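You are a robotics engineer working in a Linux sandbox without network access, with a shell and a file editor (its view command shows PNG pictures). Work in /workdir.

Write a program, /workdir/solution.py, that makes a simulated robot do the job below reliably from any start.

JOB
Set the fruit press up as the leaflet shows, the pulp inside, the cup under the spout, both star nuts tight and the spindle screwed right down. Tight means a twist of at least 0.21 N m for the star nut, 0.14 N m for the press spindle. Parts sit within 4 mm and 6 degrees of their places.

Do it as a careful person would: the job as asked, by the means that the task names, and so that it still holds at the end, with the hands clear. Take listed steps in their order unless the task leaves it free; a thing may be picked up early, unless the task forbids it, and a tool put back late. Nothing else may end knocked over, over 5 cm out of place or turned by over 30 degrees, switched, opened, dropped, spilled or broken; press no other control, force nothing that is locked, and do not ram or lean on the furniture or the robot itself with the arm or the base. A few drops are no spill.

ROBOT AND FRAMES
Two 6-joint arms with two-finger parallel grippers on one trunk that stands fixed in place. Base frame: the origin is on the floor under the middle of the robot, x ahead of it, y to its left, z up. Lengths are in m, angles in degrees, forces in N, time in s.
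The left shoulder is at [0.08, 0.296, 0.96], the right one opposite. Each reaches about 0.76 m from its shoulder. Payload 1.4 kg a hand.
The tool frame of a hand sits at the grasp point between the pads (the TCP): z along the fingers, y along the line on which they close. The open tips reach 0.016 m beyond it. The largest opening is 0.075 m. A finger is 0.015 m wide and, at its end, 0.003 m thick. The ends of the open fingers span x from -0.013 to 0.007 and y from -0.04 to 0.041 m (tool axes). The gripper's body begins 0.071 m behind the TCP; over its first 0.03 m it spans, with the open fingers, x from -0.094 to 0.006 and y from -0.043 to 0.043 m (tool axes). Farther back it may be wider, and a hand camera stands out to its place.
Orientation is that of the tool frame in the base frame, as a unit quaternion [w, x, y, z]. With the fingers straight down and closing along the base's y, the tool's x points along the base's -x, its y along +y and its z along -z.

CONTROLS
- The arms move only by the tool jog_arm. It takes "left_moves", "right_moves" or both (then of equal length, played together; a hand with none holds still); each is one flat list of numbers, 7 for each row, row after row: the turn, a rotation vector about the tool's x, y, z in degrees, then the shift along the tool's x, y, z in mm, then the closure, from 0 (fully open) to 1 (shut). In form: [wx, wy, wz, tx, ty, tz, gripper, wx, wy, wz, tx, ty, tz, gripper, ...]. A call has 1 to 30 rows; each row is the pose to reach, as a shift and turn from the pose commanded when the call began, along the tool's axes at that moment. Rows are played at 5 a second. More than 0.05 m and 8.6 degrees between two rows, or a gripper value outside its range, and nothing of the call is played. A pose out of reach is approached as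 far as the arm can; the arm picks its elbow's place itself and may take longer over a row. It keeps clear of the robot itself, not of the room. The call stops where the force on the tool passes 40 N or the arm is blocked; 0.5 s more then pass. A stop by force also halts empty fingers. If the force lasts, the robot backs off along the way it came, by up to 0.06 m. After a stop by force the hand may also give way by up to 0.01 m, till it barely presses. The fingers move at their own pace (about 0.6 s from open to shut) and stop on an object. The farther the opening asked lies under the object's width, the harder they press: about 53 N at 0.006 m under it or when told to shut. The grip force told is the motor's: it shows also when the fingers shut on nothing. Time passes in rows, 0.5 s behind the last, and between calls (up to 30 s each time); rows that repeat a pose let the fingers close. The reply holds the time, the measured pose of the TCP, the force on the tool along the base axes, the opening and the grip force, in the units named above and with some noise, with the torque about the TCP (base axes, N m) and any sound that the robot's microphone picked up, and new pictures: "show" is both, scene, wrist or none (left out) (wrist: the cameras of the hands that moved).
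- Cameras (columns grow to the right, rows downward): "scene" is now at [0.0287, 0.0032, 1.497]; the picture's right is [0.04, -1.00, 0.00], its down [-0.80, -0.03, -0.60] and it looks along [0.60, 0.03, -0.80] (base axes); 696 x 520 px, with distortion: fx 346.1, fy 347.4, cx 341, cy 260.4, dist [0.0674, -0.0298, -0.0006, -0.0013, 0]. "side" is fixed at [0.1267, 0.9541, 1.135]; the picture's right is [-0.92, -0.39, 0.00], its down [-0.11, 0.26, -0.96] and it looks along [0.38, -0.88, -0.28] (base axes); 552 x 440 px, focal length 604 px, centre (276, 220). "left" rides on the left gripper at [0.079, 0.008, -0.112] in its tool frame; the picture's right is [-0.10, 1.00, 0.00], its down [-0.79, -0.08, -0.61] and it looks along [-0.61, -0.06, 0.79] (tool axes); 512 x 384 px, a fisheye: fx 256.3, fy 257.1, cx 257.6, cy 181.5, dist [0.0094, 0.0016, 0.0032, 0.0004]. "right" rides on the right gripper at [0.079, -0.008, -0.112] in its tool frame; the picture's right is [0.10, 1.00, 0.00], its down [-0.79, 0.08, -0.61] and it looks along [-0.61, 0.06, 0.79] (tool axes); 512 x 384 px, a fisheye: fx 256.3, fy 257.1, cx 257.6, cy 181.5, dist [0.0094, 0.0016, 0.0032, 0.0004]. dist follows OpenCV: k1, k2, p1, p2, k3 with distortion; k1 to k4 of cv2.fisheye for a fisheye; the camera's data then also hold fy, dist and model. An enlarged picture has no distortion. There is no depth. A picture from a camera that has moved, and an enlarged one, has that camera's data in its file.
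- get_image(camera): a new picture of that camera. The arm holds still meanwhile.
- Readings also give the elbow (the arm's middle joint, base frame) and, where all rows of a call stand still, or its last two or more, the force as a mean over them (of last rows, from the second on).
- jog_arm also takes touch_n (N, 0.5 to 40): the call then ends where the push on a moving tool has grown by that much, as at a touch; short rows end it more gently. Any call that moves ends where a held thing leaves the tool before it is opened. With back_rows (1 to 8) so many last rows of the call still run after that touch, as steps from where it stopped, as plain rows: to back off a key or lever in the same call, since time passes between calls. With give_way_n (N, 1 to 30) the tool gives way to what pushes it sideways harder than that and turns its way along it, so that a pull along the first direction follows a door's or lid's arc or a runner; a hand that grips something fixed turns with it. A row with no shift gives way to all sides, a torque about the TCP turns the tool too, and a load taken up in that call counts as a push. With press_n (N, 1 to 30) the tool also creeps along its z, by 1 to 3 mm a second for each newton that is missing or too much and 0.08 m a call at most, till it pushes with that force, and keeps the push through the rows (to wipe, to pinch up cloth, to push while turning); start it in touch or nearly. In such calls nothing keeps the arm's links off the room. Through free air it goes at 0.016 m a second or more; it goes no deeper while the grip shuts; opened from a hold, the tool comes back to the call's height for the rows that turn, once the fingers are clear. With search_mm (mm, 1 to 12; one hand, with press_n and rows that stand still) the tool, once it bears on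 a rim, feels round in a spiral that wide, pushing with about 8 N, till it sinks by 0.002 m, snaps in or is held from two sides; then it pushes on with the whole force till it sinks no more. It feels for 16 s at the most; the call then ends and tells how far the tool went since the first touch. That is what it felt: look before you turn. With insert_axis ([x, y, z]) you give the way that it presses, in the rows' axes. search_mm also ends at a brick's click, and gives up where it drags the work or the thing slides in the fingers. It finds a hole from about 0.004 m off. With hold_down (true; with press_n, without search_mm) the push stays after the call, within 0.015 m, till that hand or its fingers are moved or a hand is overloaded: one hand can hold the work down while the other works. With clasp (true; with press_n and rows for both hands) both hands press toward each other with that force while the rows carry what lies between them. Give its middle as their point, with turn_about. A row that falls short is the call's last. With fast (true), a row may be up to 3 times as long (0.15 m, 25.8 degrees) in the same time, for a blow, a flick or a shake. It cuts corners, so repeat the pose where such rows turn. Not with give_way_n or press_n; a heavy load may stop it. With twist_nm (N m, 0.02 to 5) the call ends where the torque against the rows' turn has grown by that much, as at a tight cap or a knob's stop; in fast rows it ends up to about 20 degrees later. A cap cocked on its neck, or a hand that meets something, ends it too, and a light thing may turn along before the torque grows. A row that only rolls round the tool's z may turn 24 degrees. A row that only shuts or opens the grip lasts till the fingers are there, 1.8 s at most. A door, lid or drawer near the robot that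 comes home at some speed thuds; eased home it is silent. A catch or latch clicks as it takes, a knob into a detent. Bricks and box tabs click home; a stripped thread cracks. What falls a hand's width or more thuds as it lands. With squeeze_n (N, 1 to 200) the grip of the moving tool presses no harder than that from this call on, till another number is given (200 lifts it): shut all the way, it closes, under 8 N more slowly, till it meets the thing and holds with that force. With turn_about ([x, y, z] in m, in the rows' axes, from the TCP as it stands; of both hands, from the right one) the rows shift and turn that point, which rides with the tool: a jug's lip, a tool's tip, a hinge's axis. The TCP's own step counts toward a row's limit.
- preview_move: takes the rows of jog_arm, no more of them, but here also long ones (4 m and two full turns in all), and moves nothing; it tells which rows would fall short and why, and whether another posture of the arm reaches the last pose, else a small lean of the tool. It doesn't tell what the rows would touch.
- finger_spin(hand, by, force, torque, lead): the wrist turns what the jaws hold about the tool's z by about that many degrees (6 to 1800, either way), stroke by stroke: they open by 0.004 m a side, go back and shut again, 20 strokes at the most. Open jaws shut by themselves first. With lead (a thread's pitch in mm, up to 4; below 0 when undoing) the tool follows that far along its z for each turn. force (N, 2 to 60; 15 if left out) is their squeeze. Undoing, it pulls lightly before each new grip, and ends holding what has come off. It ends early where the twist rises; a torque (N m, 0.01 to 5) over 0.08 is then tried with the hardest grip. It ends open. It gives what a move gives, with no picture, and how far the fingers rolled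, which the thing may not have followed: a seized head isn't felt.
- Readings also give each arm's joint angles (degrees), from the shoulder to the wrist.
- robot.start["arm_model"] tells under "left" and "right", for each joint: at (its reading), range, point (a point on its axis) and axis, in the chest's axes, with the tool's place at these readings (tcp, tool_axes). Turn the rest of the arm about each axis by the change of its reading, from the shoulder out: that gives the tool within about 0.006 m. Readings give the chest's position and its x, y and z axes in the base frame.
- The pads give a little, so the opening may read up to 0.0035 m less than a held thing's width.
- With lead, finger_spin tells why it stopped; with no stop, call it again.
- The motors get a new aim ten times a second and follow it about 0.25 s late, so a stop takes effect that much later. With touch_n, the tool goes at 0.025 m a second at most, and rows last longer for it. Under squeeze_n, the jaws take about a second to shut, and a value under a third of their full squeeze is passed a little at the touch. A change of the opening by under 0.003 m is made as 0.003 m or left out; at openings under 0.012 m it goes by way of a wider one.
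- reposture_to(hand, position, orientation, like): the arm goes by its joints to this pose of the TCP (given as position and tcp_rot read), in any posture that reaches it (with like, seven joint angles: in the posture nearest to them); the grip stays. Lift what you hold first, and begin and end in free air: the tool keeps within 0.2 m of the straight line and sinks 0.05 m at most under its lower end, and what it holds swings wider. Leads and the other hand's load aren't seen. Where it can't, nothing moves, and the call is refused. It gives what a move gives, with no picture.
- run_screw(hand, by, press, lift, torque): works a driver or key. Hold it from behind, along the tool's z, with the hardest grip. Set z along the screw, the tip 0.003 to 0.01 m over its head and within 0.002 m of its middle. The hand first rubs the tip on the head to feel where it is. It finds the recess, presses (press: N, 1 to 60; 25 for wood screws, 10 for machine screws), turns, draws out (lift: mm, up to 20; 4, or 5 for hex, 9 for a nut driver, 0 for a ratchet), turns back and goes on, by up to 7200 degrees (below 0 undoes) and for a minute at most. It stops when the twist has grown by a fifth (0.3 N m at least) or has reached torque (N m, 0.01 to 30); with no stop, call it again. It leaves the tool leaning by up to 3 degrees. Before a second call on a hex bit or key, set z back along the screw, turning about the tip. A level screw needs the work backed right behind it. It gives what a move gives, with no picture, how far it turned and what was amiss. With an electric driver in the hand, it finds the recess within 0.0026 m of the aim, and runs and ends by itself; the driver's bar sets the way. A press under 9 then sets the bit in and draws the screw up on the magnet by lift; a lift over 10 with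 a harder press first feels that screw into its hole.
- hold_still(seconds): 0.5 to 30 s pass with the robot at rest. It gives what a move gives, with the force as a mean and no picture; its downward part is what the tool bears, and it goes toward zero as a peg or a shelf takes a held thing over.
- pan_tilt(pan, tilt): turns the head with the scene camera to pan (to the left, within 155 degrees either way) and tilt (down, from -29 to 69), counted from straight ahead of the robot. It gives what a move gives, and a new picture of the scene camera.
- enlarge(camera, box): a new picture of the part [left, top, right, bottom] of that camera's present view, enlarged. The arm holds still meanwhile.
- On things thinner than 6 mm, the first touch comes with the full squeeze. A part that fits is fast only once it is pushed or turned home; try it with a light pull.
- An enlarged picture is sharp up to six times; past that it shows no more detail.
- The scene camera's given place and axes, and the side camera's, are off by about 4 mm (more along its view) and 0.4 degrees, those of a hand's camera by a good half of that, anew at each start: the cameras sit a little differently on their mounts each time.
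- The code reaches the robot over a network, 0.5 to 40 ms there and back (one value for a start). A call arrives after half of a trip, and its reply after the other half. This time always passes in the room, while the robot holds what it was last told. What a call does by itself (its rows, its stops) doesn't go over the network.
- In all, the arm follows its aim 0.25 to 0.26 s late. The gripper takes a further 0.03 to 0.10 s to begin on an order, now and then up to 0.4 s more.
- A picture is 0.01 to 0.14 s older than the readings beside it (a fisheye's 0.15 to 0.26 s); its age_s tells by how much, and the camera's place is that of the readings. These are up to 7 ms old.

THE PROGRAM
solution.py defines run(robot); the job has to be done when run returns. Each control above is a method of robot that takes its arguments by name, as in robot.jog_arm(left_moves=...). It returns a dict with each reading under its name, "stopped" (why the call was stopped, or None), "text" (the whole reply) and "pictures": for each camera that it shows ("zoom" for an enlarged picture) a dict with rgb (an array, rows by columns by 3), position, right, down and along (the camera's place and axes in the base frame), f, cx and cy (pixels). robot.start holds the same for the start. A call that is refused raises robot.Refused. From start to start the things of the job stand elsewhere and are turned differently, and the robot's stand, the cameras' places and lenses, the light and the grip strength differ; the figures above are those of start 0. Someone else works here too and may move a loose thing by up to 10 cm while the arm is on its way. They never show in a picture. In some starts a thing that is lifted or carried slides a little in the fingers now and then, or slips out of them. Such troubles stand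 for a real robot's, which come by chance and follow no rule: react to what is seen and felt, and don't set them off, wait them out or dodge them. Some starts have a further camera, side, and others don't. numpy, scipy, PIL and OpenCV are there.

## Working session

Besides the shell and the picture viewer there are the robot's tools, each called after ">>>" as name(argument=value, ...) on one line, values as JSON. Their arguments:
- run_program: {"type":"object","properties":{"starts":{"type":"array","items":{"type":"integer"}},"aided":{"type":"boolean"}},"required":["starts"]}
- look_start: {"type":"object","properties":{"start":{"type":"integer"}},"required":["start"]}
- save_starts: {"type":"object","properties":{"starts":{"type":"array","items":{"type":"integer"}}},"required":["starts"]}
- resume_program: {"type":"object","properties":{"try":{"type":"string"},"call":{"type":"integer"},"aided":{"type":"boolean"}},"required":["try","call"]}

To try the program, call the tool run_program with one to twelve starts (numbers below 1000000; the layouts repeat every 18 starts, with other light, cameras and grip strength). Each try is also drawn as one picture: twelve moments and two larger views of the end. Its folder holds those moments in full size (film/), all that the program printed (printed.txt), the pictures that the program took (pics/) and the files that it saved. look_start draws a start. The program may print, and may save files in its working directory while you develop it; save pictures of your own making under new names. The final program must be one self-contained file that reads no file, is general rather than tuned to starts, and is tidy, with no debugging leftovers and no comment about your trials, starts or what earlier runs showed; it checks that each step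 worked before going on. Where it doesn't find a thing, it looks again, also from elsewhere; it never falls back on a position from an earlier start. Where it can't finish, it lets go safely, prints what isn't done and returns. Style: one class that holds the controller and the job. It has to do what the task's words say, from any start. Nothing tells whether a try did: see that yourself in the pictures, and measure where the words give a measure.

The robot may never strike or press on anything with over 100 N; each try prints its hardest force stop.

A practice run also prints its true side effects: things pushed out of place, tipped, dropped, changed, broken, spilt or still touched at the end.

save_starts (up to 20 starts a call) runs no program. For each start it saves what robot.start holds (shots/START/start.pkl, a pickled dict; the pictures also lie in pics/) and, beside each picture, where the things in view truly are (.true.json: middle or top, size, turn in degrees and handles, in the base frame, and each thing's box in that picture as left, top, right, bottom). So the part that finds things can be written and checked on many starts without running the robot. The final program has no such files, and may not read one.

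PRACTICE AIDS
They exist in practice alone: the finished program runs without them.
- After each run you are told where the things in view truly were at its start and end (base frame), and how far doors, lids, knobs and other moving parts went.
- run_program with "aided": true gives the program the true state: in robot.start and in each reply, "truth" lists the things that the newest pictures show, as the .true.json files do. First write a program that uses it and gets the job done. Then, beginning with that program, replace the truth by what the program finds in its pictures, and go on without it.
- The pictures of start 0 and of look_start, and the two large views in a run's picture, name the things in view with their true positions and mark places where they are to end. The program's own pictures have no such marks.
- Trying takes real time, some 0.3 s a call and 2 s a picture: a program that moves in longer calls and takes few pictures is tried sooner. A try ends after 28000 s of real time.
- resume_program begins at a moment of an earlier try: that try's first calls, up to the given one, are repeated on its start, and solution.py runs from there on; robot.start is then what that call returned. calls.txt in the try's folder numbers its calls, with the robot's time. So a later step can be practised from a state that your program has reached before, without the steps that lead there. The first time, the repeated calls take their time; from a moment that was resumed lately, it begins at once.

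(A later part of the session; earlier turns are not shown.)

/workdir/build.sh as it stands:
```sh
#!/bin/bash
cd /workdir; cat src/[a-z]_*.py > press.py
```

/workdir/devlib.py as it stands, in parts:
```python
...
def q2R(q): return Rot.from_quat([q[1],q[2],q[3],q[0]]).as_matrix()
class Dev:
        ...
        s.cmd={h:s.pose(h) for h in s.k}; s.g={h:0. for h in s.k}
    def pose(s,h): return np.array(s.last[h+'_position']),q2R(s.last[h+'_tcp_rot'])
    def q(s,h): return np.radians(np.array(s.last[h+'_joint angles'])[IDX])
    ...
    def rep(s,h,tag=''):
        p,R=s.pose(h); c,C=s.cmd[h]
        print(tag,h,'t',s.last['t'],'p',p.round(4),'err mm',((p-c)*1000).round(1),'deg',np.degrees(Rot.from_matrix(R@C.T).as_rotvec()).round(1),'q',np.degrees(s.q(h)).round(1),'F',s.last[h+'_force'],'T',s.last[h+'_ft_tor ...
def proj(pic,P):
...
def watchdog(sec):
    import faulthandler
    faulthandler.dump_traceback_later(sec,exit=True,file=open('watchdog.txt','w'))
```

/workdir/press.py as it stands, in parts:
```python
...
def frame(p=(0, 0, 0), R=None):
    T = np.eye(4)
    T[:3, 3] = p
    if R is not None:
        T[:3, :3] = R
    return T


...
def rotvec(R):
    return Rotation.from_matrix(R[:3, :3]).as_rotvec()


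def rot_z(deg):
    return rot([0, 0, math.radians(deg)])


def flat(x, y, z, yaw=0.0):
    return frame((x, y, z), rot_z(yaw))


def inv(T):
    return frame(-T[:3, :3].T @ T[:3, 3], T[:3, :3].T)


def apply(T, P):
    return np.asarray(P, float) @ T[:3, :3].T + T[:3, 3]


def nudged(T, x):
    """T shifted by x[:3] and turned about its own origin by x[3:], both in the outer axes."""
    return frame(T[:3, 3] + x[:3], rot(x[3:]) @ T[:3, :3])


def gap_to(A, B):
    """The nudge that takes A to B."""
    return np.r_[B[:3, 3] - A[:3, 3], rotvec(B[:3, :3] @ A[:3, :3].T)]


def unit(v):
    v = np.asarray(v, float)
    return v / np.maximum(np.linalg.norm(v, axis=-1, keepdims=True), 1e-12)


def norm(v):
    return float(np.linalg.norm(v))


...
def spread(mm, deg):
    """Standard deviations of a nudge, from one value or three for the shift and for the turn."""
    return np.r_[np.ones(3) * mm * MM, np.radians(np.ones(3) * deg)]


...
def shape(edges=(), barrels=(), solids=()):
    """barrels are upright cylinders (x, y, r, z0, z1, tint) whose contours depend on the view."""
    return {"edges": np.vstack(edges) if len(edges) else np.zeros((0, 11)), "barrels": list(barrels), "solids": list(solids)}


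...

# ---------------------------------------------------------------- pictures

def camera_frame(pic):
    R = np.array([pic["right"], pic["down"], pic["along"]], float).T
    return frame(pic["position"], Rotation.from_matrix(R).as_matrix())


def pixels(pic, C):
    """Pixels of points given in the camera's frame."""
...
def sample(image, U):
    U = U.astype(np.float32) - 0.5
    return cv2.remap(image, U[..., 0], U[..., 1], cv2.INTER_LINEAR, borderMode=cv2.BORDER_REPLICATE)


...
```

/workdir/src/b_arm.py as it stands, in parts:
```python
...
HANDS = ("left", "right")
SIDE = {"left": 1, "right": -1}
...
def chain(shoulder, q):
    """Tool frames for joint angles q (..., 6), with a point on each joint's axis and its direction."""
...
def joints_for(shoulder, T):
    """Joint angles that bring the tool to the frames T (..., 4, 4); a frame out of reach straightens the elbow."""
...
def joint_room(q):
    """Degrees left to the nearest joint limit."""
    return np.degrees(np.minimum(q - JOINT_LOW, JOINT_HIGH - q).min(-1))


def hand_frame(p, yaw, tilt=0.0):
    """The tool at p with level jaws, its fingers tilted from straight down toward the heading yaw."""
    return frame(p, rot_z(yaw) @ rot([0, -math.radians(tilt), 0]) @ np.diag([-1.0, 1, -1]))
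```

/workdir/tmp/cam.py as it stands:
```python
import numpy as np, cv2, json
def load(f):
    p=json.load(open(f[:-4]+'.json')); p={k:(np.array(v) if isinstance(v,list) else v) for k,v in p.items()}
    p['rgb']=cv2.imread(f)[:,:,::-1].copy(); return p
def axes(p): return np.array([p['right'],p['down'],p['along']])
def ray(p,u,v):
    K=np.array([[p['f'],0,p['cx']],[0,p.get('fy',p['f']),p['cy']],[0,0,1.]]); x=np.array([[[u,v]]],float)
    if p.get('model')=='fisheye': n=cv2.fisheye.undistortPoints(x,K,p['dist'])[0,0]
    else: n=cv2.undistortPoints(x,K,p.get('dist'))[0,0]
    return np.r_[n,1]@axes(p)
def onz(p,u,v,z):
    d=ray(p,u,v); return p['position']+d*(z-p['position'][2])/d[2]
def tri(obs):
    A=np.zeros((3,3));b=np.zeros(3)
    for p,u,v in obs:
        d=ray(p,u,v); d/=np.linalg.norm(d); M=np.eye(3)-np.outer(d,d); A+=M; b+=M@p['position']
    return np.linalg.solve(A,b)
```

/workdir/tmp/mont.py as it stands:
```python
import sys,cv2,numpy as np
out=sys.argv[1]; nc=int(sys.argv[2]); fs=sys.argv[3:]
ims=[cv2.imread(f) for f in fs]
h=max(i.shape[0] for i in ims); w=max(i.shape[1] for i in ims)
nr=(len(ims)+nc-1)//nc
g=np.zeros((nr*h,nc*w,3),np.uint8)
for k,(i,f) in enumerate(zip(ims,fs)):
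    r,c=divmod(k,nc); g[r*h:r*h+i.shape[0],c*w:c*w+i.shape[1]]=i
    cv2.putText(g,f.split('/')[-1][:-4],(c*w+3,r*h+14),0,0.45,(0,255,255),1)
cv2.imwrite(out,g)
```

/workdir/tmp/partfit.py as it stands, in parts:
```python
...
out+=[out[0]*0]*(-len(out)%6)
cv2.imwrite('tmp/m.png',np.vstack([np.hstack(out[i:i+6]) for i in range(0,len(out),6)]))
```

```bash
cd /workdir; cat > dev2.py <<'E'
import sys,pickle,time; sys.path.insert(0,'/workdir')
from press import *
from devlib import watchdog,q2R
np.set_printoptions(suppress=True,linewidth=200,precision=2)
D=np.degrees; RAD=np.radians
PARK={'left':RAD([60,-15,110,80,0,0]),'right':RAD([-60,-15,110,80,0,0])}
class Dev:
    def __init__(s,robot):
        s.r=robot; s.last=robot.start; s.sh={h:np.array([0.06,0.3*SIDE[h],0.96]) for h in HANDS}
        s.aim={h:s.q(h) for h in HANDS}; s.g={h:0. for h in HANDS}; s.log=[]
    def T(s,h): return frame(s.last[h+'_position'],q2R(s.last[h+'_tcp_rot']))
    def q(s,h): return joints_for(s.sh[h],s.T(h))
    def fk(s,h,q): return chain(s.sh[h],q)[0]
    def ik(s,h,T): return joints_for(s.sh[h],T)
    def play(s,h,Q,**kw):
        for i in range(0,len(Q),30):
            T0=inv(s.fk(h,s.aim[h])); rows=[]
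            for q in Q[i:i+30]:
                M=T0@s.fk(h,q); rows+=list(D(rotvec(M)))+list(M[:3,3]*1e3)+[s.g[h]]
            s.last=s.r.jog_arm(**{h+'_moves':[float(x) for x in rows]},**kw); s.aim[h]=np.array(Q[i:i+30][-1])
            if s.last['stopped']: print('STOP',s.last['stopped']); break
        return s.last
    def joints(s,h,q,**kw):
        q0=s.aim[h]
        for n in range(1,200):
            Q=q0+(q-q0)*(np.arange(n+1)/n)[:,None]; P=s.fk(h,Q)
            if all(norm(a[:3,3]-b[:3,3])<0.04 and norm(rotvec(inv(a)@b))<RAD(7.5) for a,b in zip(P,P[1:])): break
        return s.play(h,Q[1:],**kw)
    def to(s,h,T,**kw):
        q=s.ik(h,T); assert joint_room(q)>0,D(q); return s.joints(h,q,**kw)
    def line(s,h,T,step=0.02,**kw):
        T0=s.fk(h,s.aim[h]); g=gap_to(T0,T); n=int(max(1,np.ceil(norm(g[:3])/step),np.ceil(D(norm(g[3:]))/6)))
        return s.play(h,[s.ik(h,nudged(T0,g*k/n)) for k in range(1,n+1)],**kw)
    def rep(s,h,tag=''):
        print(tag,h,'t',s.last['t'],'p',s.T(h)[:3,3]*1e3,'q',D(s.q(h)),'lag',D(s.aim[h]-s.q(h)),'F',s.last[h+'_force'],'T',s.last[h+'_ft_torque'],'gap',s.last[h+'_finger_gap'],s.last[h+'_grasp_force'])
    def zoom(s,cam,P,half,pic=None):
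        pic=pic or s.r.start['pictures'][cam]; u=pixels(pic,apply(inv(camera_frame(pic)),P)); h,w=pic['rgb'].shape[:2]
        return s.r.enlarge(camera=cam,box=[max(0,int(u[0]-half)),max(0,int(u[1]-half*.75)),min(w,int(u[0]+half)),min(h,int(u[1]+half*.75))])['pictures']['zoom']
E
cat > solution.py <<'E'
import sys; sys.path.insert(0,'/workdir')
from dev2 import *
def run(robot):
    watchdog(600); d=Dev(robot); rng=np.random.default_rng(1); log=[]
    d.joints('right',PARK['right']); h='left'
    f=RAD([.2,1,1,.7,.7,.6]); b=RAD([0,.2,.2,0,0,0])
    for T in (hand_frame((.40,.1,1.0),-30,25),hand_frame((.62,.15,1.0),-10,55),hand_frame((.3,.35,.95),40,0),hand_frame((.45,.1,1.0),-100,45)):
        d.to(h,T); d.rep(h,'arrive')
        d.last=robot.hold_still(seconds=1); d.rep(h,'+1s')
        d.last=robot.hold_still(seconds=5); d.rep(h,'+6s')
        for k in range(14):
            goal=nudged(T,rng.normal(size=6)*spread(3,1)); 
            for it in range(2):
                q0=d.q(h); qs=d.ik(h,goal); sg=np.sign(qs-q0); a0=d.aim[h]
                aim=np.where(np.abs(qs-q0)>RAD(.06),qs+b+f*sg,qs+b)
                d.play(h,[(a0+aim)/2,aim,aim]); log.append(dict(q0=q0,qs=qs,a0=a0,aim=aim,q=d.q(h),e=gap_to(goal,d.T(h))/spread(1,1),it=it,r={k:v for k,v in d.last.items() if k not in('pictures','truth')}))
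    pickle.dump(log,open('log.pkl','wb'))
    # gripper views
    sp=robot.pan_tilt(pan=10,tilt=50)['pictures']['scene']; e=np.array(sp['position']); P=np.array([.40,.12,1.05]); v=unit(P-e)
    views=[]
    for T,g in ((hand_frame(P,-40,60),0),(hand_frame(P,-40,60),1),(hand_frame(P,-70,85)@frame(R=rot_z(50)),0),(hand_frame(P,-70,85)@frame(R=rot_z(-40)),0),(hand_frame(P,-70,85)@frame(R=rot_z(-40)),1)):
        d.g[h]=g; q=d.ik(h,T); print(D(q))
        if joint_room(q)<0: continue
        d.to(h,T); d.last=robot.hold_still(seconds=1); c=apply(d.T(h),[-.02,0,-.08]); 
        views.append((d.T(h),g,d.zoom('scene',c,130,sp),d.zoom('side',c,120),robot.get_image(camera=h)['pictures'][h]))
    pickle.dump(views,open('views.pkl','wb'))
E
```

```text
(no output)
```

>>> run_program(starts=[4])

```text
start 4: the program ran to its end; ended at 188 s after 151 calls; force stops 0; side effects: none; picture: runs/010_start4/film.png
truly, at the start (base frame, m): press base middle [0.378, 0.113, 0.838], turned -91.0 degrees; oak stave middle [0.314, 0.413, 0.791], turned -97.0 degrees; oak stave middle [0.309, 0.377, 0.791], turned -97.0 degrees; oak stave middle [0.305, 0.341, 0.791], turned -97.0 degrees; oak stave middle [0.301, 0.306, 0.791], turned -97.0 degrees; oak stave middle [0.296, 0.27, 0.791], turned -97.0 degrees; oak stave middle [0.365, 0.406, 0.791], turned -97.0 degrees; oak stave middle [0.361, 0.371, 0.791], turned -97.0 degrees; oak stave middle [0.357, 0.335, 0.791], turned -97.0 degrees; oak stave middle [0.352, 0.299, 0.791], turned -97.0 degrees; oak stave middle [0.348, 0.264, 0.791], turned -97.0 degrees; strainer dish middle [0.33, -0.325, 0.749], turned -179.0 degrees; apple pulp parcel middle [0.552, 0.138, 0.767], turned -56.0 degrees;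 top hoop middle [0.522, -0.142, 0.748], turned -75.0 degrees; pressing plate middle [0.35, -0.091, 0.757], turned -106.0 degrees; cross beam middle [0.235, -0.151, 0.752], turned -91.0 degrees
truly, at the end (base frame, m): press base middle [0.378, 0.113, 0.838], turned -91.0 degrees; oak stave middle [0.314, 0.413, 0.791], turned -97.0 degrees; oak stave middle [0.309, 0.377, 0.791], turned -97.0 degrees; oak stave middle [0.305, 0.341, 0.791], turned -97.0 degrees; oak stave middle [0.301, 0.306, 0.791], turned -97.0 degrees; oak stave middle [0.296, 0.27, 0.791], turned -97.0 degrees; oak stave middle [0.365, 0.406, 0.791], turned -97.0 degrees; oak stave middle [0.361, 0.371, 0.791], turned -97.0 degrees; oak stave middle [0.357, 0.335, 0.791], turned -97.0 degrees; oak stave middle [0.352, 0.299, 0.791], turned -97.0 degrees; oak stave middle [0.348, 0.264, 0.791], turned -97.0 degrees; strainer dish middle [0.33, -0.325, 0.749], turned -179.0 degrees; apple pulp parcel middle [0.552, 0.138, 0.767], turned -56.0 degrees; top hoop middle [0.522, -0.142, 0.748], turned -75.0 degrees; pressing plate middle [0.35, -0.091, 0.757], turned -106.0 degrees; cross beam middle [0.235, -0.151, 0.752], turned -91.0 degrees
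arrive left t 5.9 p [392.2 107.1 998.7] q [-29.88  12.8   86.53  57.49  -0.19  -1.56] lag [-0.62  0.63 -0.65 -1.79  0.4   1.11] F [-6.7, 4.1, -4.2] T [0.04, 0.07, 0.08] gap 0.075 0.2
+1s left t 7.4 p [ 395.2  105.4 1000.2] q [-29.99  12.97  86.13  57.05  -0.14  -0.78] lag [-0.52  0.46 -0.26 -1.35  0.35  0.32] F [-6.4, 4.7, -4.9] T [-0.02, 0.11, 0.05] gap 0.075 0.2
+6s left t 12.9 p [ 395.6  104.9 1000.7] q [-29.99  12.96  86.07  56.96  -0.23  -0.77] lag [-0.52  0.47 -0.19 -1.26  0.44  0.31] F [-7.2, 4.9, -2.3] T [-0.01, 0.1, 0.06] gap 0.075 0.1
arrive left t 46.3 p [606.8 150.9 992.5] q [-16.26  30.22  76.51  21.33   4.16  -2.74] lag [ 0.09  0.99 -1.29 -2.6   0.89 -0.82] F [-8.7, 3.3, -3.6] T [0.01, 0.13, -0.1] gap 0.075 0.0
+1s left t 47.8 p [613.5 150.8 998. ] q [-16.1   30.22  76.63  19.13   4.26  -2.84] lag [-0.07  0.99 -1.41 -0.4   0.79 -0.71] F [-9.1, 2.3, -3.4] T [0.04, 0.09, -0.09] gap 0.075 0.1
+6s left t 53.3 p [614.1 150.7 998.8] q [-16.1   30.29  76.41  19.17   4.28  -2.83] lag [-0.07  0.93 -1.19 -0.45  0.78 -0.72] F [-8.7, 3.2, -2.3] T [0.02, 0.08, -0.08] gap 0.075 0.1
arrive left t 87.3 p [310.4 355.2 947.5] q [ 15.68   4.79 106.79  67.33   0.87 -22.84] lag [ 0.28 -1.61  1.38  1.33 -0.87 -1.19] F [5.6, 1.1, 1.1] T [0.09, -0.04, -0.04] gap 0.075 0.1
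+1s left t 88.8 p [306.1 353.4 947.9] q [ 15.76   4.69 106.97  68.27   0.69 -23.39] lag [ 0.2  -1.51  1.2   0.38 -0.69 -0.65] F [6.5, 1.2, 2.0] T [0.09, -0.03, -0.09] gap 0.075 0.1
+6s left t 94.3 p [305.7 353.4 947.8] q [ 15.79   4.72 106.98  68.35   0.69 -23.37] lag [ 0.17 -1.54  1.18  0.31 -0.69 -0.67] F [6.1, 0.5, 1.9] T [0.09, -0.03, -0.09] gap 0.075 0.0
arrive left t 130.1 p [450.9 106.6 999.6] q [-15.49  32.38  62.01  78.97 -43.08  79.57] lag [-0.34  0.86 -0.96  0.94 -1.62  2.21] F [-9.6, 0.3, -4.3] T [0.14, -0.02, 0.07] gap 0.075 0.0
+1s left t 131.6 p [ 450.3  104.4 1001. ] q [-15.56  32.42  61.84  79.36 -43.79  81.15] lag [-0.26  0.82 -0.79  0.55 -0.91  0.63] F [-8.1, 1.4, -3.3] T [0.13, -0.04, 0.07] gap 0.075 0.0
+6s left t 137.1 p [ 450.4  104.  1001.1] q [-15.61  32.46  61.75  79.37 -43.78  81.08] lag [-0.22  0.77 -0.7   0.55 -0.92  0.7 ] F [-7.5, 0.3, -2.6] T [0.1, -0.02, 0.09] gap 0.075 0.0
[-22.39 -15.12 120.07  16.25 -15.19   9.02]
[-22.39 -15.12 120.07  16.25 -15.19   9.02]
[ -8.6  -14.12 143.74 -29.27 -61.01  59.08]
[ -3.21  -1.72 131.28 -27.04 -66.29 -28.51]
[ -3.21  -1.72 131.28 -27.04 -66.29 -28.51]
```

```bash
cd /workdir; cat > tmp/t1.py <<'E'
import sys; sys.path[:0]=['tmp','.']
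from dev2 import *
log=pickle.load(open('runs/010_start4/log.pkl','rb'))
for l in log[:10]+log[28:38]:
    print(l['it'],'want',D(l['qs']-l['q0']),'miss',D(l['q']-l['qs']),'e',l['e'].round(1))
for it in (0,1):
    print(it,np.sqrt(np.mean([l['e']**2 for l in log if l['it']==it],0)))
import matplotlib; matplotlib.use('Agg'); import matplotlib.pyplot as plt
fig,ax=plt.subplots(2,3,figsize=(13,7))
for j in range(6):
    a=ax.flat[j]
    for k in range(4):
        L=log[28*k:28*k+28]; a.plot([D(l['q']-l['q0'])[j] for l in L],[D(l['aim']-l['q'])[j] for l in L],'.')
    a.grid(); a.set_title(f'j{j+1}: lag vs move')
plt.tight_layout(); plt.savefig('tmp/m.png',dpi=80)
E
timeout 100 python3 tmp/t1.py
```

```text
0 want [ 0.6   0.54 -0.52 -0.87 -1.28  0.25] miss [ 0.01  0.38  0.27  0.03 -0.1   0.17] e [-0.8  0.3 -4.   0.3  0.6 -0.2]
1 want [-0.01 -0.38 -0.27 -0.03  0.1  -0.17] miss [ 0.05  0.34 -0.44  0.07 -0.04  0.14] e [ 1.6 -0.5  0.1  0.  -0.  -0.1]
0 want [-1.22 -0.73  0.88 -0.08  2.23 -0.52] miss [0.15 0.62 0.19 0.11 0.   0.13] e [-0.1  1.4 -5.2  0.5  0.8  0. ]
1 want [-0.15 -0.62 -0.19 -0.11 -0.   -0.13] miss [-0.    0.46  0.06  0.26 -0.01 -0.02] e [-0.9  0.5 -3.6  0.4  0.7  0. ]
0 want [-0.4  -0.21  0.17 -0.58  0.06  0.53] miss [ 0.19  0.08  0.88 -0.08  0.01  0.13] e [-1.9  2.8 -5.3  0.5  0.7  0.1]
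1 want [-0.19 -0.08 -0.88  0.08 -0.01 -0.13] miss [ 0.14  0.1   0.41 -0.02 -0.03 -0.27] e [-0.9  1.3 -2.9  0.1  0.5  0.4]
0 want [ 0.36  0.54 -1.69  1.29 -0.9  -1.04] miss [-0.11  0.21  0.65 -0.37  0.3  -0.09] e [-0.7  0.5 -4.5  0.5  0.3  0.1]
1 want [ 0.11 -0.21 -0.65  0.37 -0.3   0.09] miss [-0.05  0.17  0.42 -0.05  0.01  0.02] e [-1.3  0.4 -3.3  0.3  0.5 -0.1]
0 want [-1.22 -1.69  1.83 -1.68  0.59 -0.28] miss [ 0.16  0.62  0.12  0.52 -0.08 -0.07] e [-1.5  1.9 -5.2  0.6  1.1  0.2]
1 want [-0.16 -0.62 -0.12 -0.52  0.08  0.07] miss [ 0.15  0.56 -0.34  0.38  0.21  0.04] e [ 0.9  1.4 -2.2  0.5  0.4  0.2]
0 want [ 0.18  1.78 -2.38  0.33  0.88 -0.95] miss [-0.13 -0.06  0.96 -0.28  0.23 -0.14] e [-2.5 -0.  -5.7  0.2  0.6  0.1]
1 want [ 0.13  0.06 -0.96  0.28 -0.23  0.14] miss [-0.09 -0.08  0.23 -0.08 -0.1  -0.08] e [-0.9 -1.  -0.7 -0.1  0.1 -0.1]
0 want [ 0.68  0.42 -1.46  1.38 -2.84  1.68] miss [-0.07 -0.1   0.62 -0.49  0.12  0.08] e [-0.6 -0.2 -2.1  0.1 -0.  -0. ]
1 want [ 0.07  0.1  -0.62  0.49 -0.12 -0.08] miss [-0.02  0.06  0.25  0.02 -0.43 -0.03] e [-1.1 -1.2 -2.5 -0.2  0.4 -0.3]
0 want [-1.18 -1.6   4.06 -4.15  4.54 -1.63] miss [-0.02  0.76  1.    0.2  -0.03 -0.02] e [ -3.6   0.8 -15.3   0.5   1.9  -0. ]
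1 want [ 0.02 -0.76 -1.   -0.2   0.03  0.02] miss [ 0.08  0.51  0.37 -0.22 -0.    0.1 ] e [-0.1  0.9 -7.   0.3  0.6  0. ]
0 want [ 0.69 -1.03 -1.2   1.21 -2.52  1.78] miss [-0.2   0.99  0.02  0.03  0.18 -0.05] e [ 0.1 -1.6 -9.9  0.3  1.  -0. ]
1 want [ 0.2  -0.99 -0.02 -0.03 -0.18  0.05] miss [-0.14  0.91  0.14 -0.05 -0.22 -0.07] e [-0.2 -2.1 -9.8  0.1  1.  -0.3]
0 want [-0.39  1.22 -2.59  1.13  2.36 -1.94] miss [ 0.03 -0.07  0.45 -0.6  -0.08  0.1 ] e [ 0.3  0.  -0.8 -0.  -0.2 -0.1]
1 want [-0.03  0.07 -0.45  0.6   0.08 -0.1 ] miss [ 0.04 -0.16  0.59 -0.59  0.12 -0.06] e [-0.1  0.7 -1.  -0.  -0.2  0.2]
0 [1.38 1.27 5.77 0.38 0.85 0.17]
1 [1.14 0.94 3.86 0.25 0.52 0.16]Traceback (most recent call last):
  File "/workdir/tmp/t1.py", line 8, in <module>
    import matplotlib; matplotlib.use('Agg'); import matplotlib.pyplot as plt
    ^^^^^^^^^^^^^^^^^
ModuleNotFoundError: No module named 'matplotlib'
```

```bash
cd /workdir; cat > tmp/t1.py <<'E'
import sys; sys.path[:0]=['tmp','.']
from dev2 import *
log=pickle.load(open('runs/010_start4/log.pkl','rb'))
for k in range(4):
    L=log[28*k:28*k+28]; mv=D(np.array([l['q']-l['q0'] for l in L])); lag=D(np.array([l['aim']-l['q'] for l in L]))
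    print('posture',D(L[0]['q']))
    for j in range(6):
        o=np.argsort(mv[:,j]); s=''
        for lo,hi in((-99,-1),(-1,-.15),(.15,1),(1,99)):
            m=(mv[:,j]>lo)&(mv[:,j]<hi); s+=f' | {lag[m,j].mean():5.2f}±{lag[m,j].std():4.2f} ({m.sum():2d})' if m.any() else ' |     -          '
        print('  j',j+1,s)
for l in log[28:44]: print(D(l['aim'])[1:4],D(l['q'])[1:4],D(l['aim']-l['q'])[1:4],l['r']['left_force'])
E
timeout 100 python3 tmp/t1.py
```

```text
posture [-29.38  13.87  85.82  56.12  -1.61  -0.35]
  j 1  | -0.35±0.01 ( 3) | -0.36±0.18 ( 6) |  0.20±0.17 ( 8) |  0.33±0.00 ( 1)
  j 2  | -1.33±0.08 ( 3) | -1.15±0.12 ( 4) |  0.98±0.12 ( 3) |  0.89±0.17 ( 2)
  j 3  | -1.33±0.26 ( 4) | -0.88±0.28 (11) |  0.81±0.00 ( 1) |  0.76±0.25 ( 7)
  j 4  | -0.95±0.21 ( 4) | -0.59±0.31 ( 7) |  0.37±0.65 ( 6) |  0.92±0.21 ( 3)
  j 5  | -0.77±0.12 ( 3) | -0.67±0.18 ( 6) |  0.64±0.15 ( 8) |  0.74±0.13 ( 4)
  j 6  | -0.51±0.00 ( 1) | -0.59±0.17 ( 7) |  0.56±0.15 (11) |     -          
posture [-16.05  32.01  75.    19.23   5.39  -3.92]
  j 1  | -0.28±0.10 ( 2) | -0.22±0.01 ( 2) |  0.26±0.09 ( 6) |     -          
  j 2  | -1.70±0.00 ( 1) | -1.56±0.20 ( 5) |  1.21±0.13 ( 6) |  1.20±0.08 ( 3)
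  j 3  | -1.39±0.30 ( 6) | -1.10±0.25 (12) |     -           |  0.80±0.37 ( 5)
  j 4  | -1.31±0.29 ( 3) | -0.82±0.58 ( 6) |  1.00±0.24 (12) |  0.92±0.48 ( 4)
  j 5  | -0.83±0.09 ( 6) | -0.52±0.14 ( 5) |  0.64±0.11 ( 4) |  0.75±0.16 ( 5)
  j 6  | -0.63±0.12 ( 4) | -0.58±0.13 ( 4) |  0.51±0.16 ( 7) |  0.60±0.06 ( 3)
posture [ 15.83   2.98 109.27  68.69   0.28 -24.3 ]
  j 1  | -0.31±0.08 ( 3) | -0.19±0.11 ( 2) |  0.24±0.12 ( 7) |  0.32±0.01 ( 2)
  j 2  | -1.13±0.16 ( 4) | -1.09±0.08 ( 5) |  0.96±0.28 ( 2) |  0.57±0.21 ( 4)
  j 3  | -1.06±0.09 ( 3) | -1.05±0.23 (10) |  0.91±0.25 ( 2) |  0.73±0.20 ( 7)
  j 4  | -0.54±0.21 ( 7) | -0.46±0.03 ( 3) |  0.63±0.08 ( 7) |  0.75±0.08 ( 4)
  j 5  | -0.84±0.11 ( 4) | -0.75±0.09 ( 8) |  0.56±0.13 ( 6) |  0.69±0.21 ( 4)
  j 6  | -0.72±0.26 ( 2) | -0.54±0.10 ( 8) |  0.49±0.17 ( 7) |  0.67±0.16 ( 3)
posture [-15.77  32.46  61.94  79.04 -44.46  81.73]
  j 1  |     -           | -0.29±0.17 ( 8) |  0.28±0.02 ( 3) |  0.18±0.00 ( 1)
  j 2  | -1.64±0.16 ( 4) | -1.41±0.36 ( 7) |  0.32±0.52 ( 2) |  0.76±0.08 ( 4)
  j 3  | -0.90±0.07 ( 5) | -0.54±0.24 ( 9) |  0.63±0.45 ( 4) |  0.98±0.21 ( 6)
  j 4  | -0.83±0.12 ( 5) | -0.68±0.25 (11) |  0.10±0.25 ( 2) |  0.50±0.22 ( 5)
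  j 5  | -1.00±0.05 ( 3) | -1.05±0.10 ( 7) |  0.81±0.08 ( 4) |  0.99±0.06 ( 2)
  j 6  | -0.78±0.08 ( 3) | -0.54±0.12 ( 7) |  0.41±0.15 ( 6) |  0.64±0.13 ( 5)
[33.26 73.24 20.21] [32.01 75.   19.23] [ 1.26 -1.76  0.98] [-11.1, 2.0, -3.1]
[32.26 73.24 20.21] [31.98 74.27 19.43] [ 0.28 -1.03  0.78] [-7.9, 1.7, -3.7]
[33.6  72.01 21.51] [32.29 73.44 20.32] [ 1.3  -1.42  1.19] [-11.8, 3.4, -3.3]
[33.6  72.01 21.51] [32.46 73.06 20.82] [ 1.14 -1.05  0.68] [-12.7, 2.4, -3.8]
[30.06 78.32 15.98] [31.62 78.12 16.87] [-1.56  0.2  -0.9 ] [10.6, -2.4, 3.1]
[30.06 76.32 15.98] [31.37 77.49 16.46] [-1.31 -1.17 -0.48] [-2.4, 0.4, -4.0]
[29.54 75.49 18.37] [31.32 76.31 17.7 ] [-1.79 -0.82  0.67] [-1.3, -0.6, -5.1]
[29.54 76.49 17.67] [31.24 76.43 17.62] [-1.71  0.06  0.05] [6.7, -3.5, -0.2]
[33.67 73.04 19.45] [32.4  74.29 18.15] [ 1.27 -1.25  1.3 ] [-9.9, 4.0, -2.8]
[33.67 73.04 19.45] [32.31 74.43 18.16] [ 1.36 -1.39  1.29] [-9.9, 3.7, -2.3]
[29.91 78.31 15.78] [31.81 77.25 17.37] [-1.91  1.06 -1.6 ] [11.0, -2.1, 2.3]
[29.91 76.31 15.78] [31.45 77.14 16.63] [-1.54 -0.83 -0.85] [-1.0, 1.1, -4.4]
[35.86 68.96 24.02] [34.77 70.38 22.71] [ 1.09 -1.42  1.31] [-9.5, 3.0, -3.2]
[33.86 68.96 24.02] [34.83 69.59 23.76] [-0.97 -0.63  0.26] [-4.7, 1.8, -4.9]
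[29.16 79.21 16.07] [30.85 78.23 17.64] [-1.7   0.98 -1.57] [10.5, -3.9, 3.0]
[29.16 77.21 16.07] [30.81 77.84 17.28] [-1.65 -0.63 -1.21] [-0.9, 0.8, -4.3]
```

```bash
cd /workdir; cat > tmp/t1.py <<'E'
import sys; sys.path[:0]=['tmp','.']
from dev2 import *
V=pickle.load(open('runs/010_start4/views.pkl','rb')); ims=[]
for i in (0,1,2,3):
    T,g,a,b,c=V[i]
    for p in (a,b):
        im=p['rgb'][:,:,::-1].astype(np.float32); im=(255*(im/255)**0.55).astype(np.uint8); ims.append(cv2.resize(im,(480,360),interpolation=cv2.INTER_AREA))
cv2.imwrite('tmp/m.png',np.vstack([np.hstack(ims[0::2]),np.hstack(ims[1::2])]))
E
timeout 100 python3 tmp/t1.py;  python3 tmp/mont.py tmp/m2.png 3 runs/007_start4/pics/{006,015,024}_zoom.png
```

```text
(no output)
```

View /workdir/tmp/m.png

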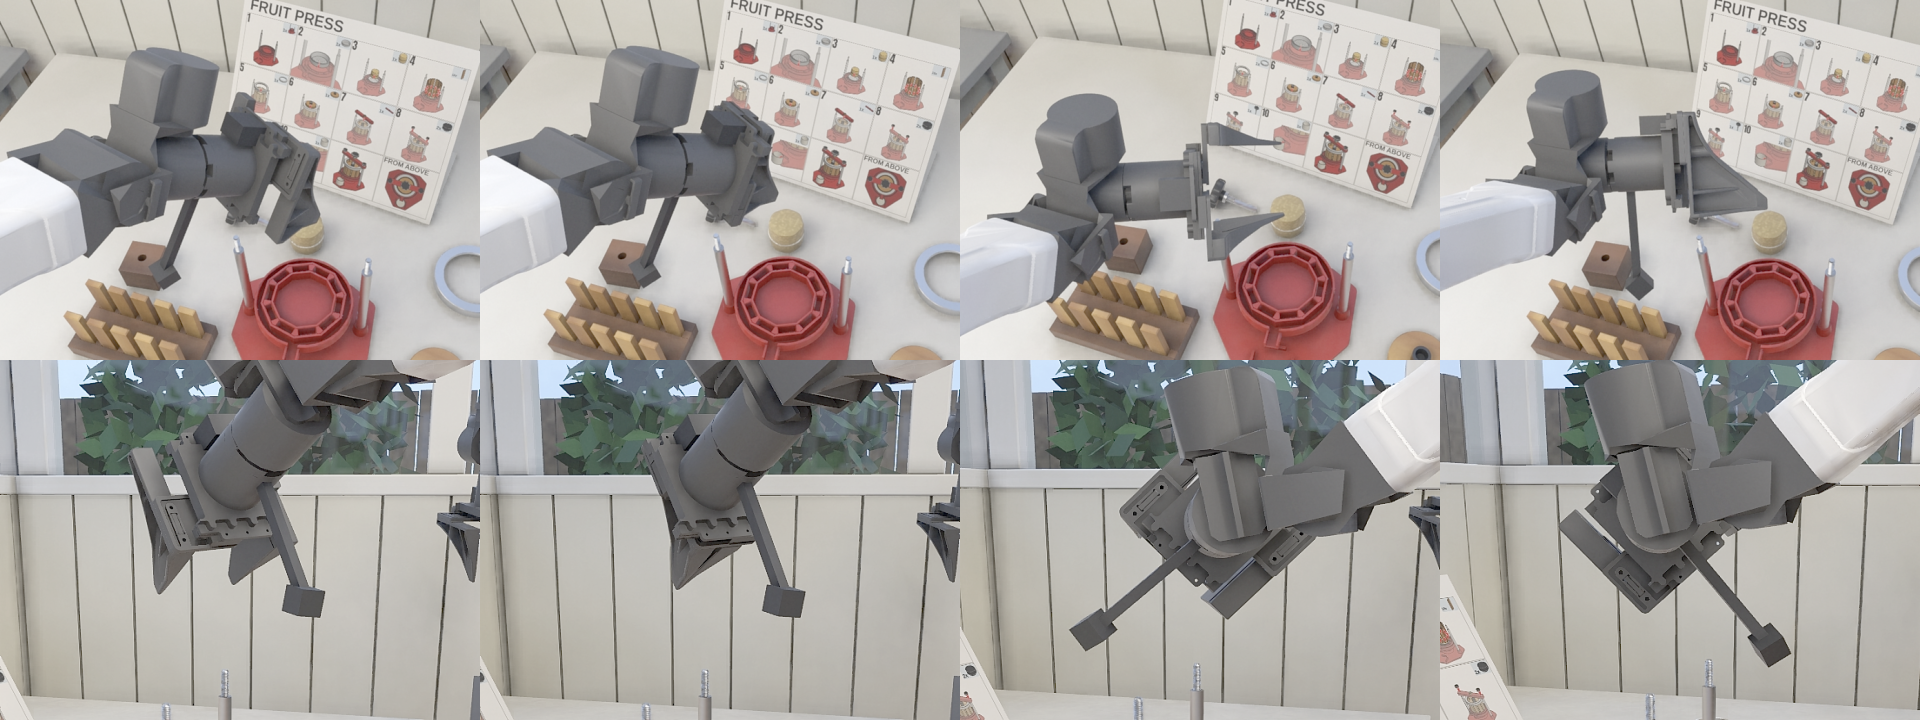

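View /workdir/tmp/m2.png

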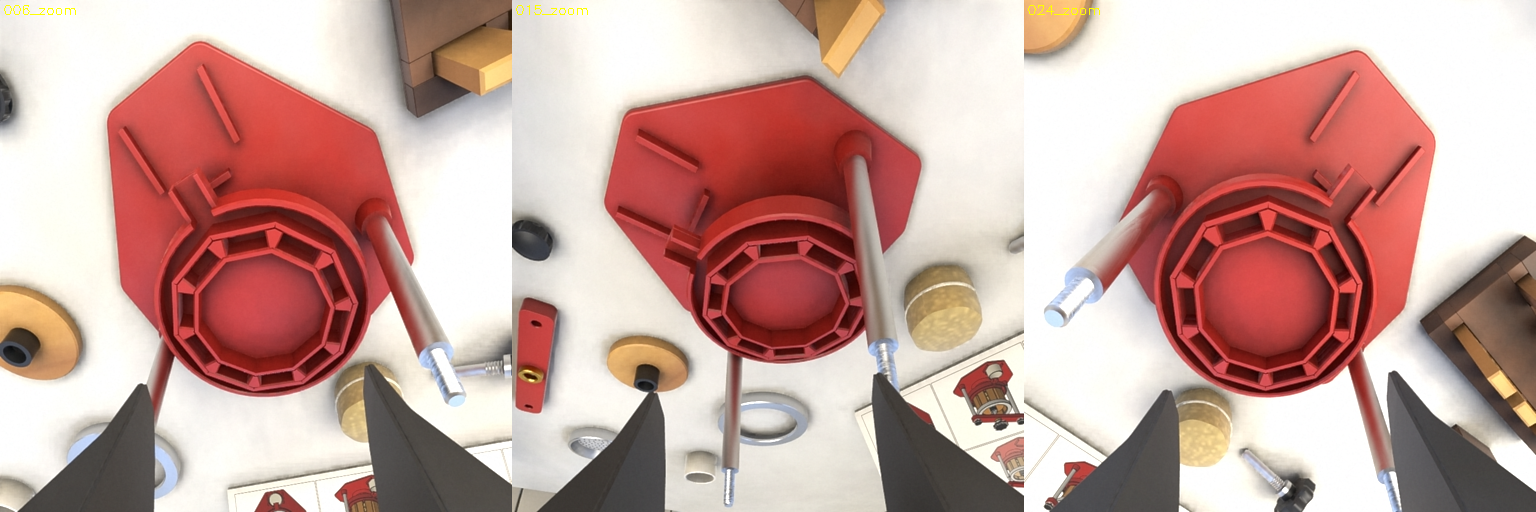

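```bash
cd /workdir; cat > tmp/t1.py <<'E'
import sys; sys.path[:0]=['tmp','.']
from dev2 import *
from cam import load
import glob
ims=[]
for s in (0,1,3,7,9,13,14,15,17):
    p=load(sorted(glob.glob(f'survey/{s}/*scene.png'))[-1])
    Y,X=np.meshgrid(np.arange(.62,-.62,-.002),np.arange(.84,.12,-.002)); P=np.stack([X,Y,0*X+.75],-1)
    im=sample(p['rgb'],pixels(p,apply(inv(camera_frame(p)),P)))[:,:,::-1].copy(); cv2.putText(im,str(s),(5,20),0,.7,(0,255,255),2); ims.append(im)
cv2.imwrite('tmp/m.png',np.vstack([np.hstack(ims[i:i+3]) for i in (0,3,6)]))
E
timeout 100 python3 tmp/t1.py
```

```text
(no output)
```

View /workdir/tmp/m.png

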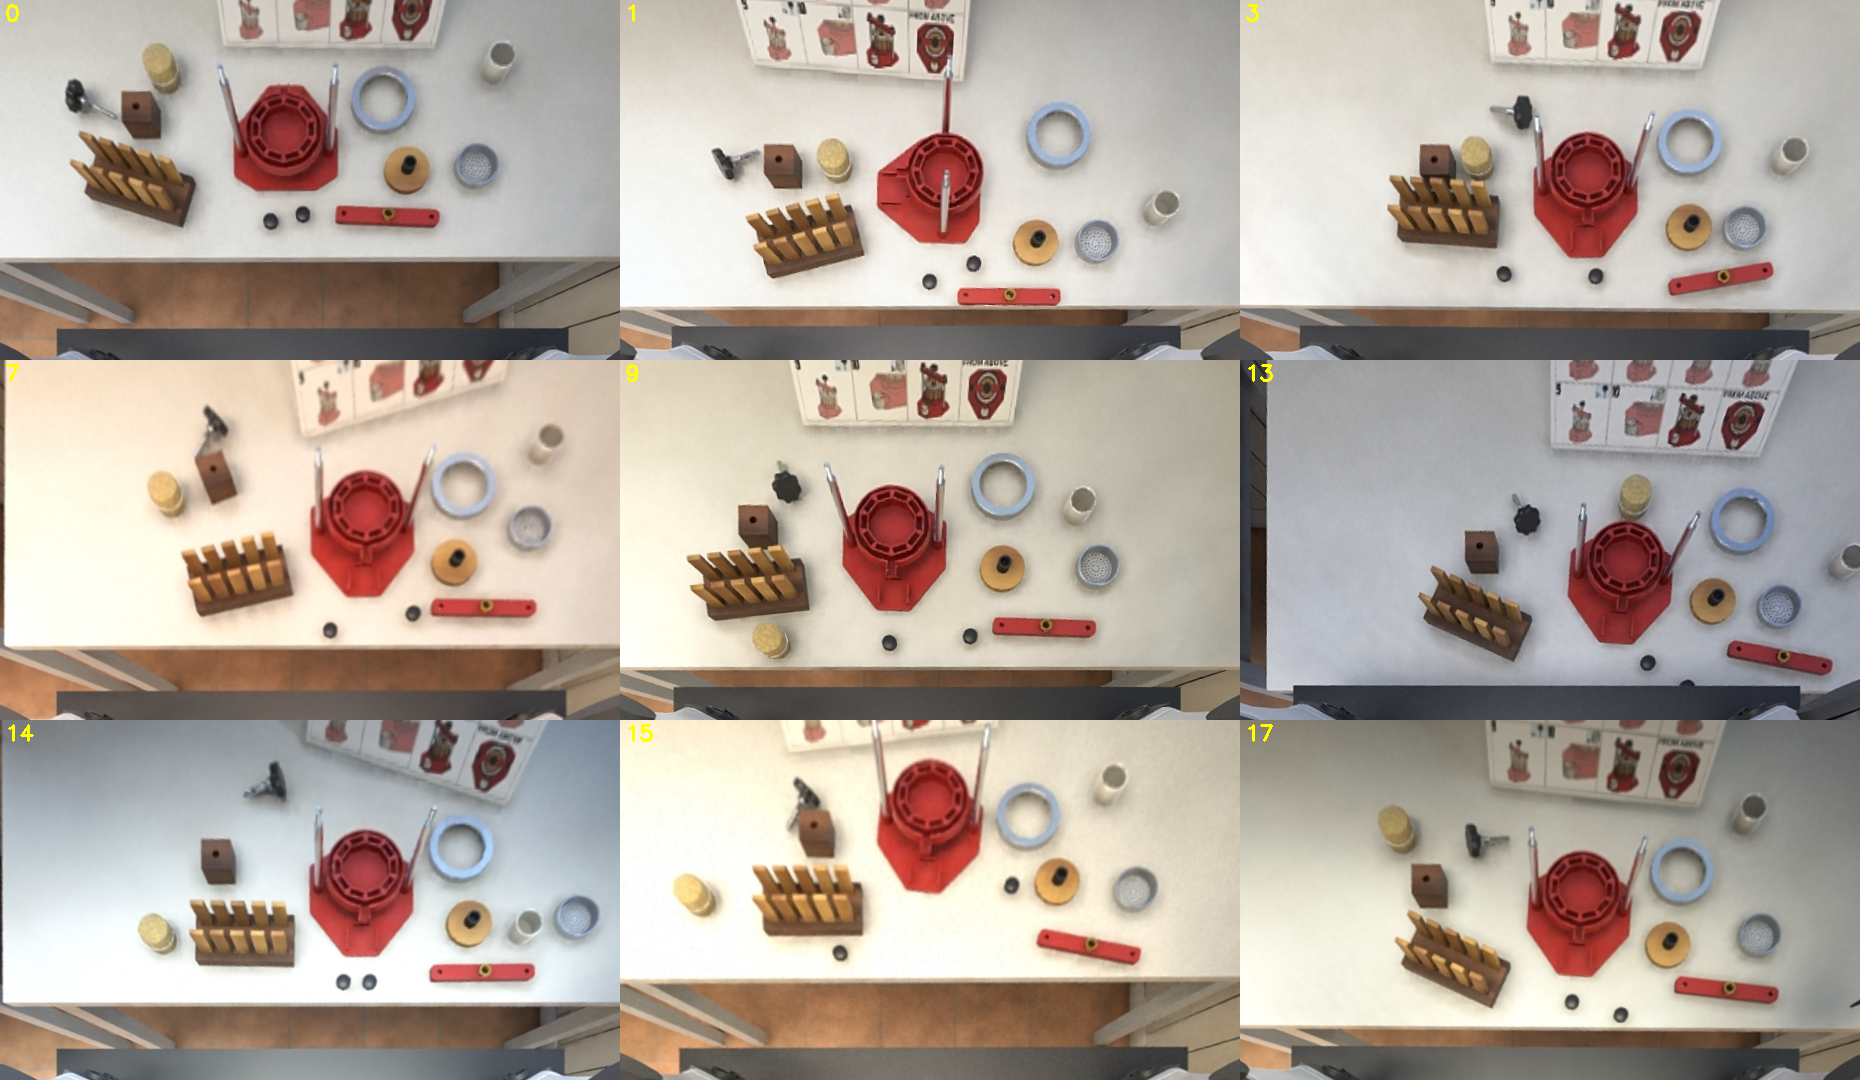

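```bash
cd /workdir; cat > tmp/t1.py <<'E'
import sys; sys.path[:0]=['tmp','.']
from dev2 import *
acc={}
for s in range(18):
  st=pickle.load(open(f'shots/{s}/start.pkl','rb'))
  for h in HANDS:
    p=st['pictures'][h]; T=frame(st[h+'_position'],q2R(st[h+'_tcp_rot'])); C=inv(camera_frame(p))@T
    g=p['rgb'].astype(np.float32).max(2)
    for sg in (1,-1):
        Z,X=np.meshgrid(np.arange(-80,30,.25),np.arange(20,-100,-.25)); P=np.stack([X,0*X+sg*37.5,Z],-1)*MM
        acc.setdefault(('xz',sg),[]).append(sample(g,pixels(p,apply(C,P))))
        Z,Y=np.meshgrid(np.arange(-80,30,.25),np.arange(80,20,-.25)); P=np.stack([0*Y+3,sg*Y,Z],-1)*MM
        acc.setdefault(('yz',sg),[]).append(sample(g,pixels(p,apply(C,P))))
cols=[]
for sg in(1,-1):
    im=np.vstack([np.median(acc[k,sg],0) for k in('xz','yz')]); im=cv2.cvtColor((255*(im/255)**.6).astype(np.uint8),cv2.COLOR_GRAY2BGR)
    for z in range(-80,30,10): cv2.line(im,((z+80)*4,0),((z+80)*4,720),(0,0,255) if z==0 else (0,160,0),1)
    for x in range(20,-100,-10): cv2.line(im,(0,(20-x)*4),(440,(20-x)*4),(0,0,255) if x==0 else (0,160,0),1)
    for y in np.arange(77.5,20,-10): cv2.line(im,(0,int(480+(80-y)*4)),(440,int(480+(80-y)*4)),(0,0,255) if y==37.5 else (160,100,0),1)
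    cols.append(im)
cv2.imwrite('tmp/m.png',np.hstack(cols))
E
timeout 100 python3 tmp/t1.py
```

```text
(no output)
```

View /workdir/tmp/m.png

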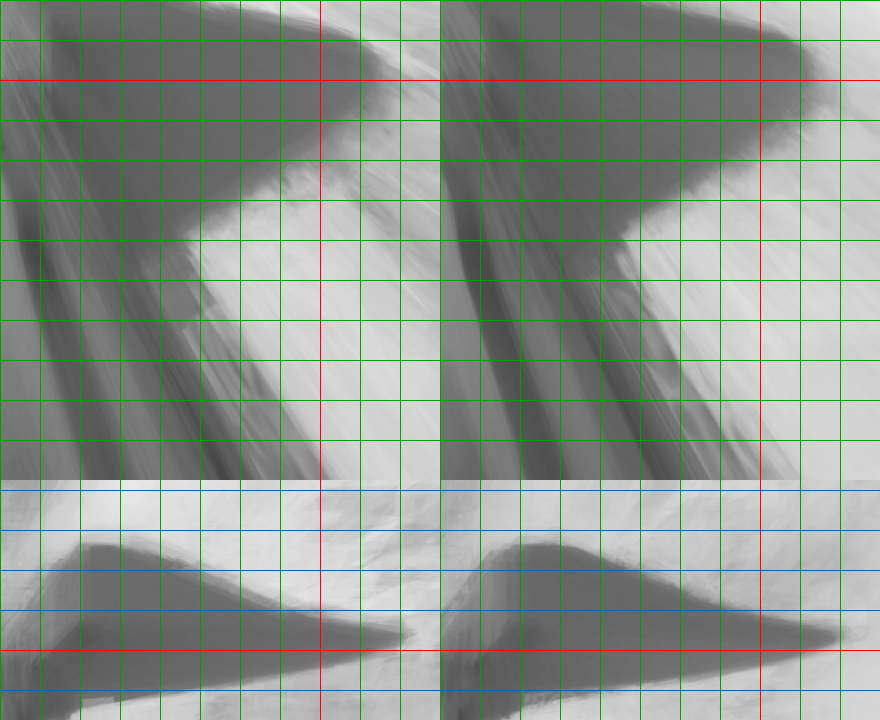

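```bash
cd /workdir; python3 tmp/mont.py tmp/m.png 2 survey/0/006_zoom.png survey/7/006_zoom.png survey/0/008_zoom.png survey/14/008_zoom.png; ls survey/7 survey/14 | head -40 | tr '\n' ' '
```

```text
survey/14: 000_left.json 000_left.png 000_right.json 000_right.png 000_scene.json 000_scene.png 000_side.json 000_side.png 004_scene.json 004_scene.png 005_zoom.json 005_zoom.png 006_zoom.json 006_zoom.png 007_zoom.json 007_zoom.png 008_zoom.json 008_zoom.png  survey/7: 000_left.json 000_left.png 000_right.json 000_right.png 000_scene.json 000_scene.png 000_side.json 000_side.png 004_scene.json 004_scene.png 005_zoom.json 005_zoom.png 006_zoom.json 006_zoom.png 007_zoom.json 007_zoom.png 008_zoom.json 008_zoom.png 
```

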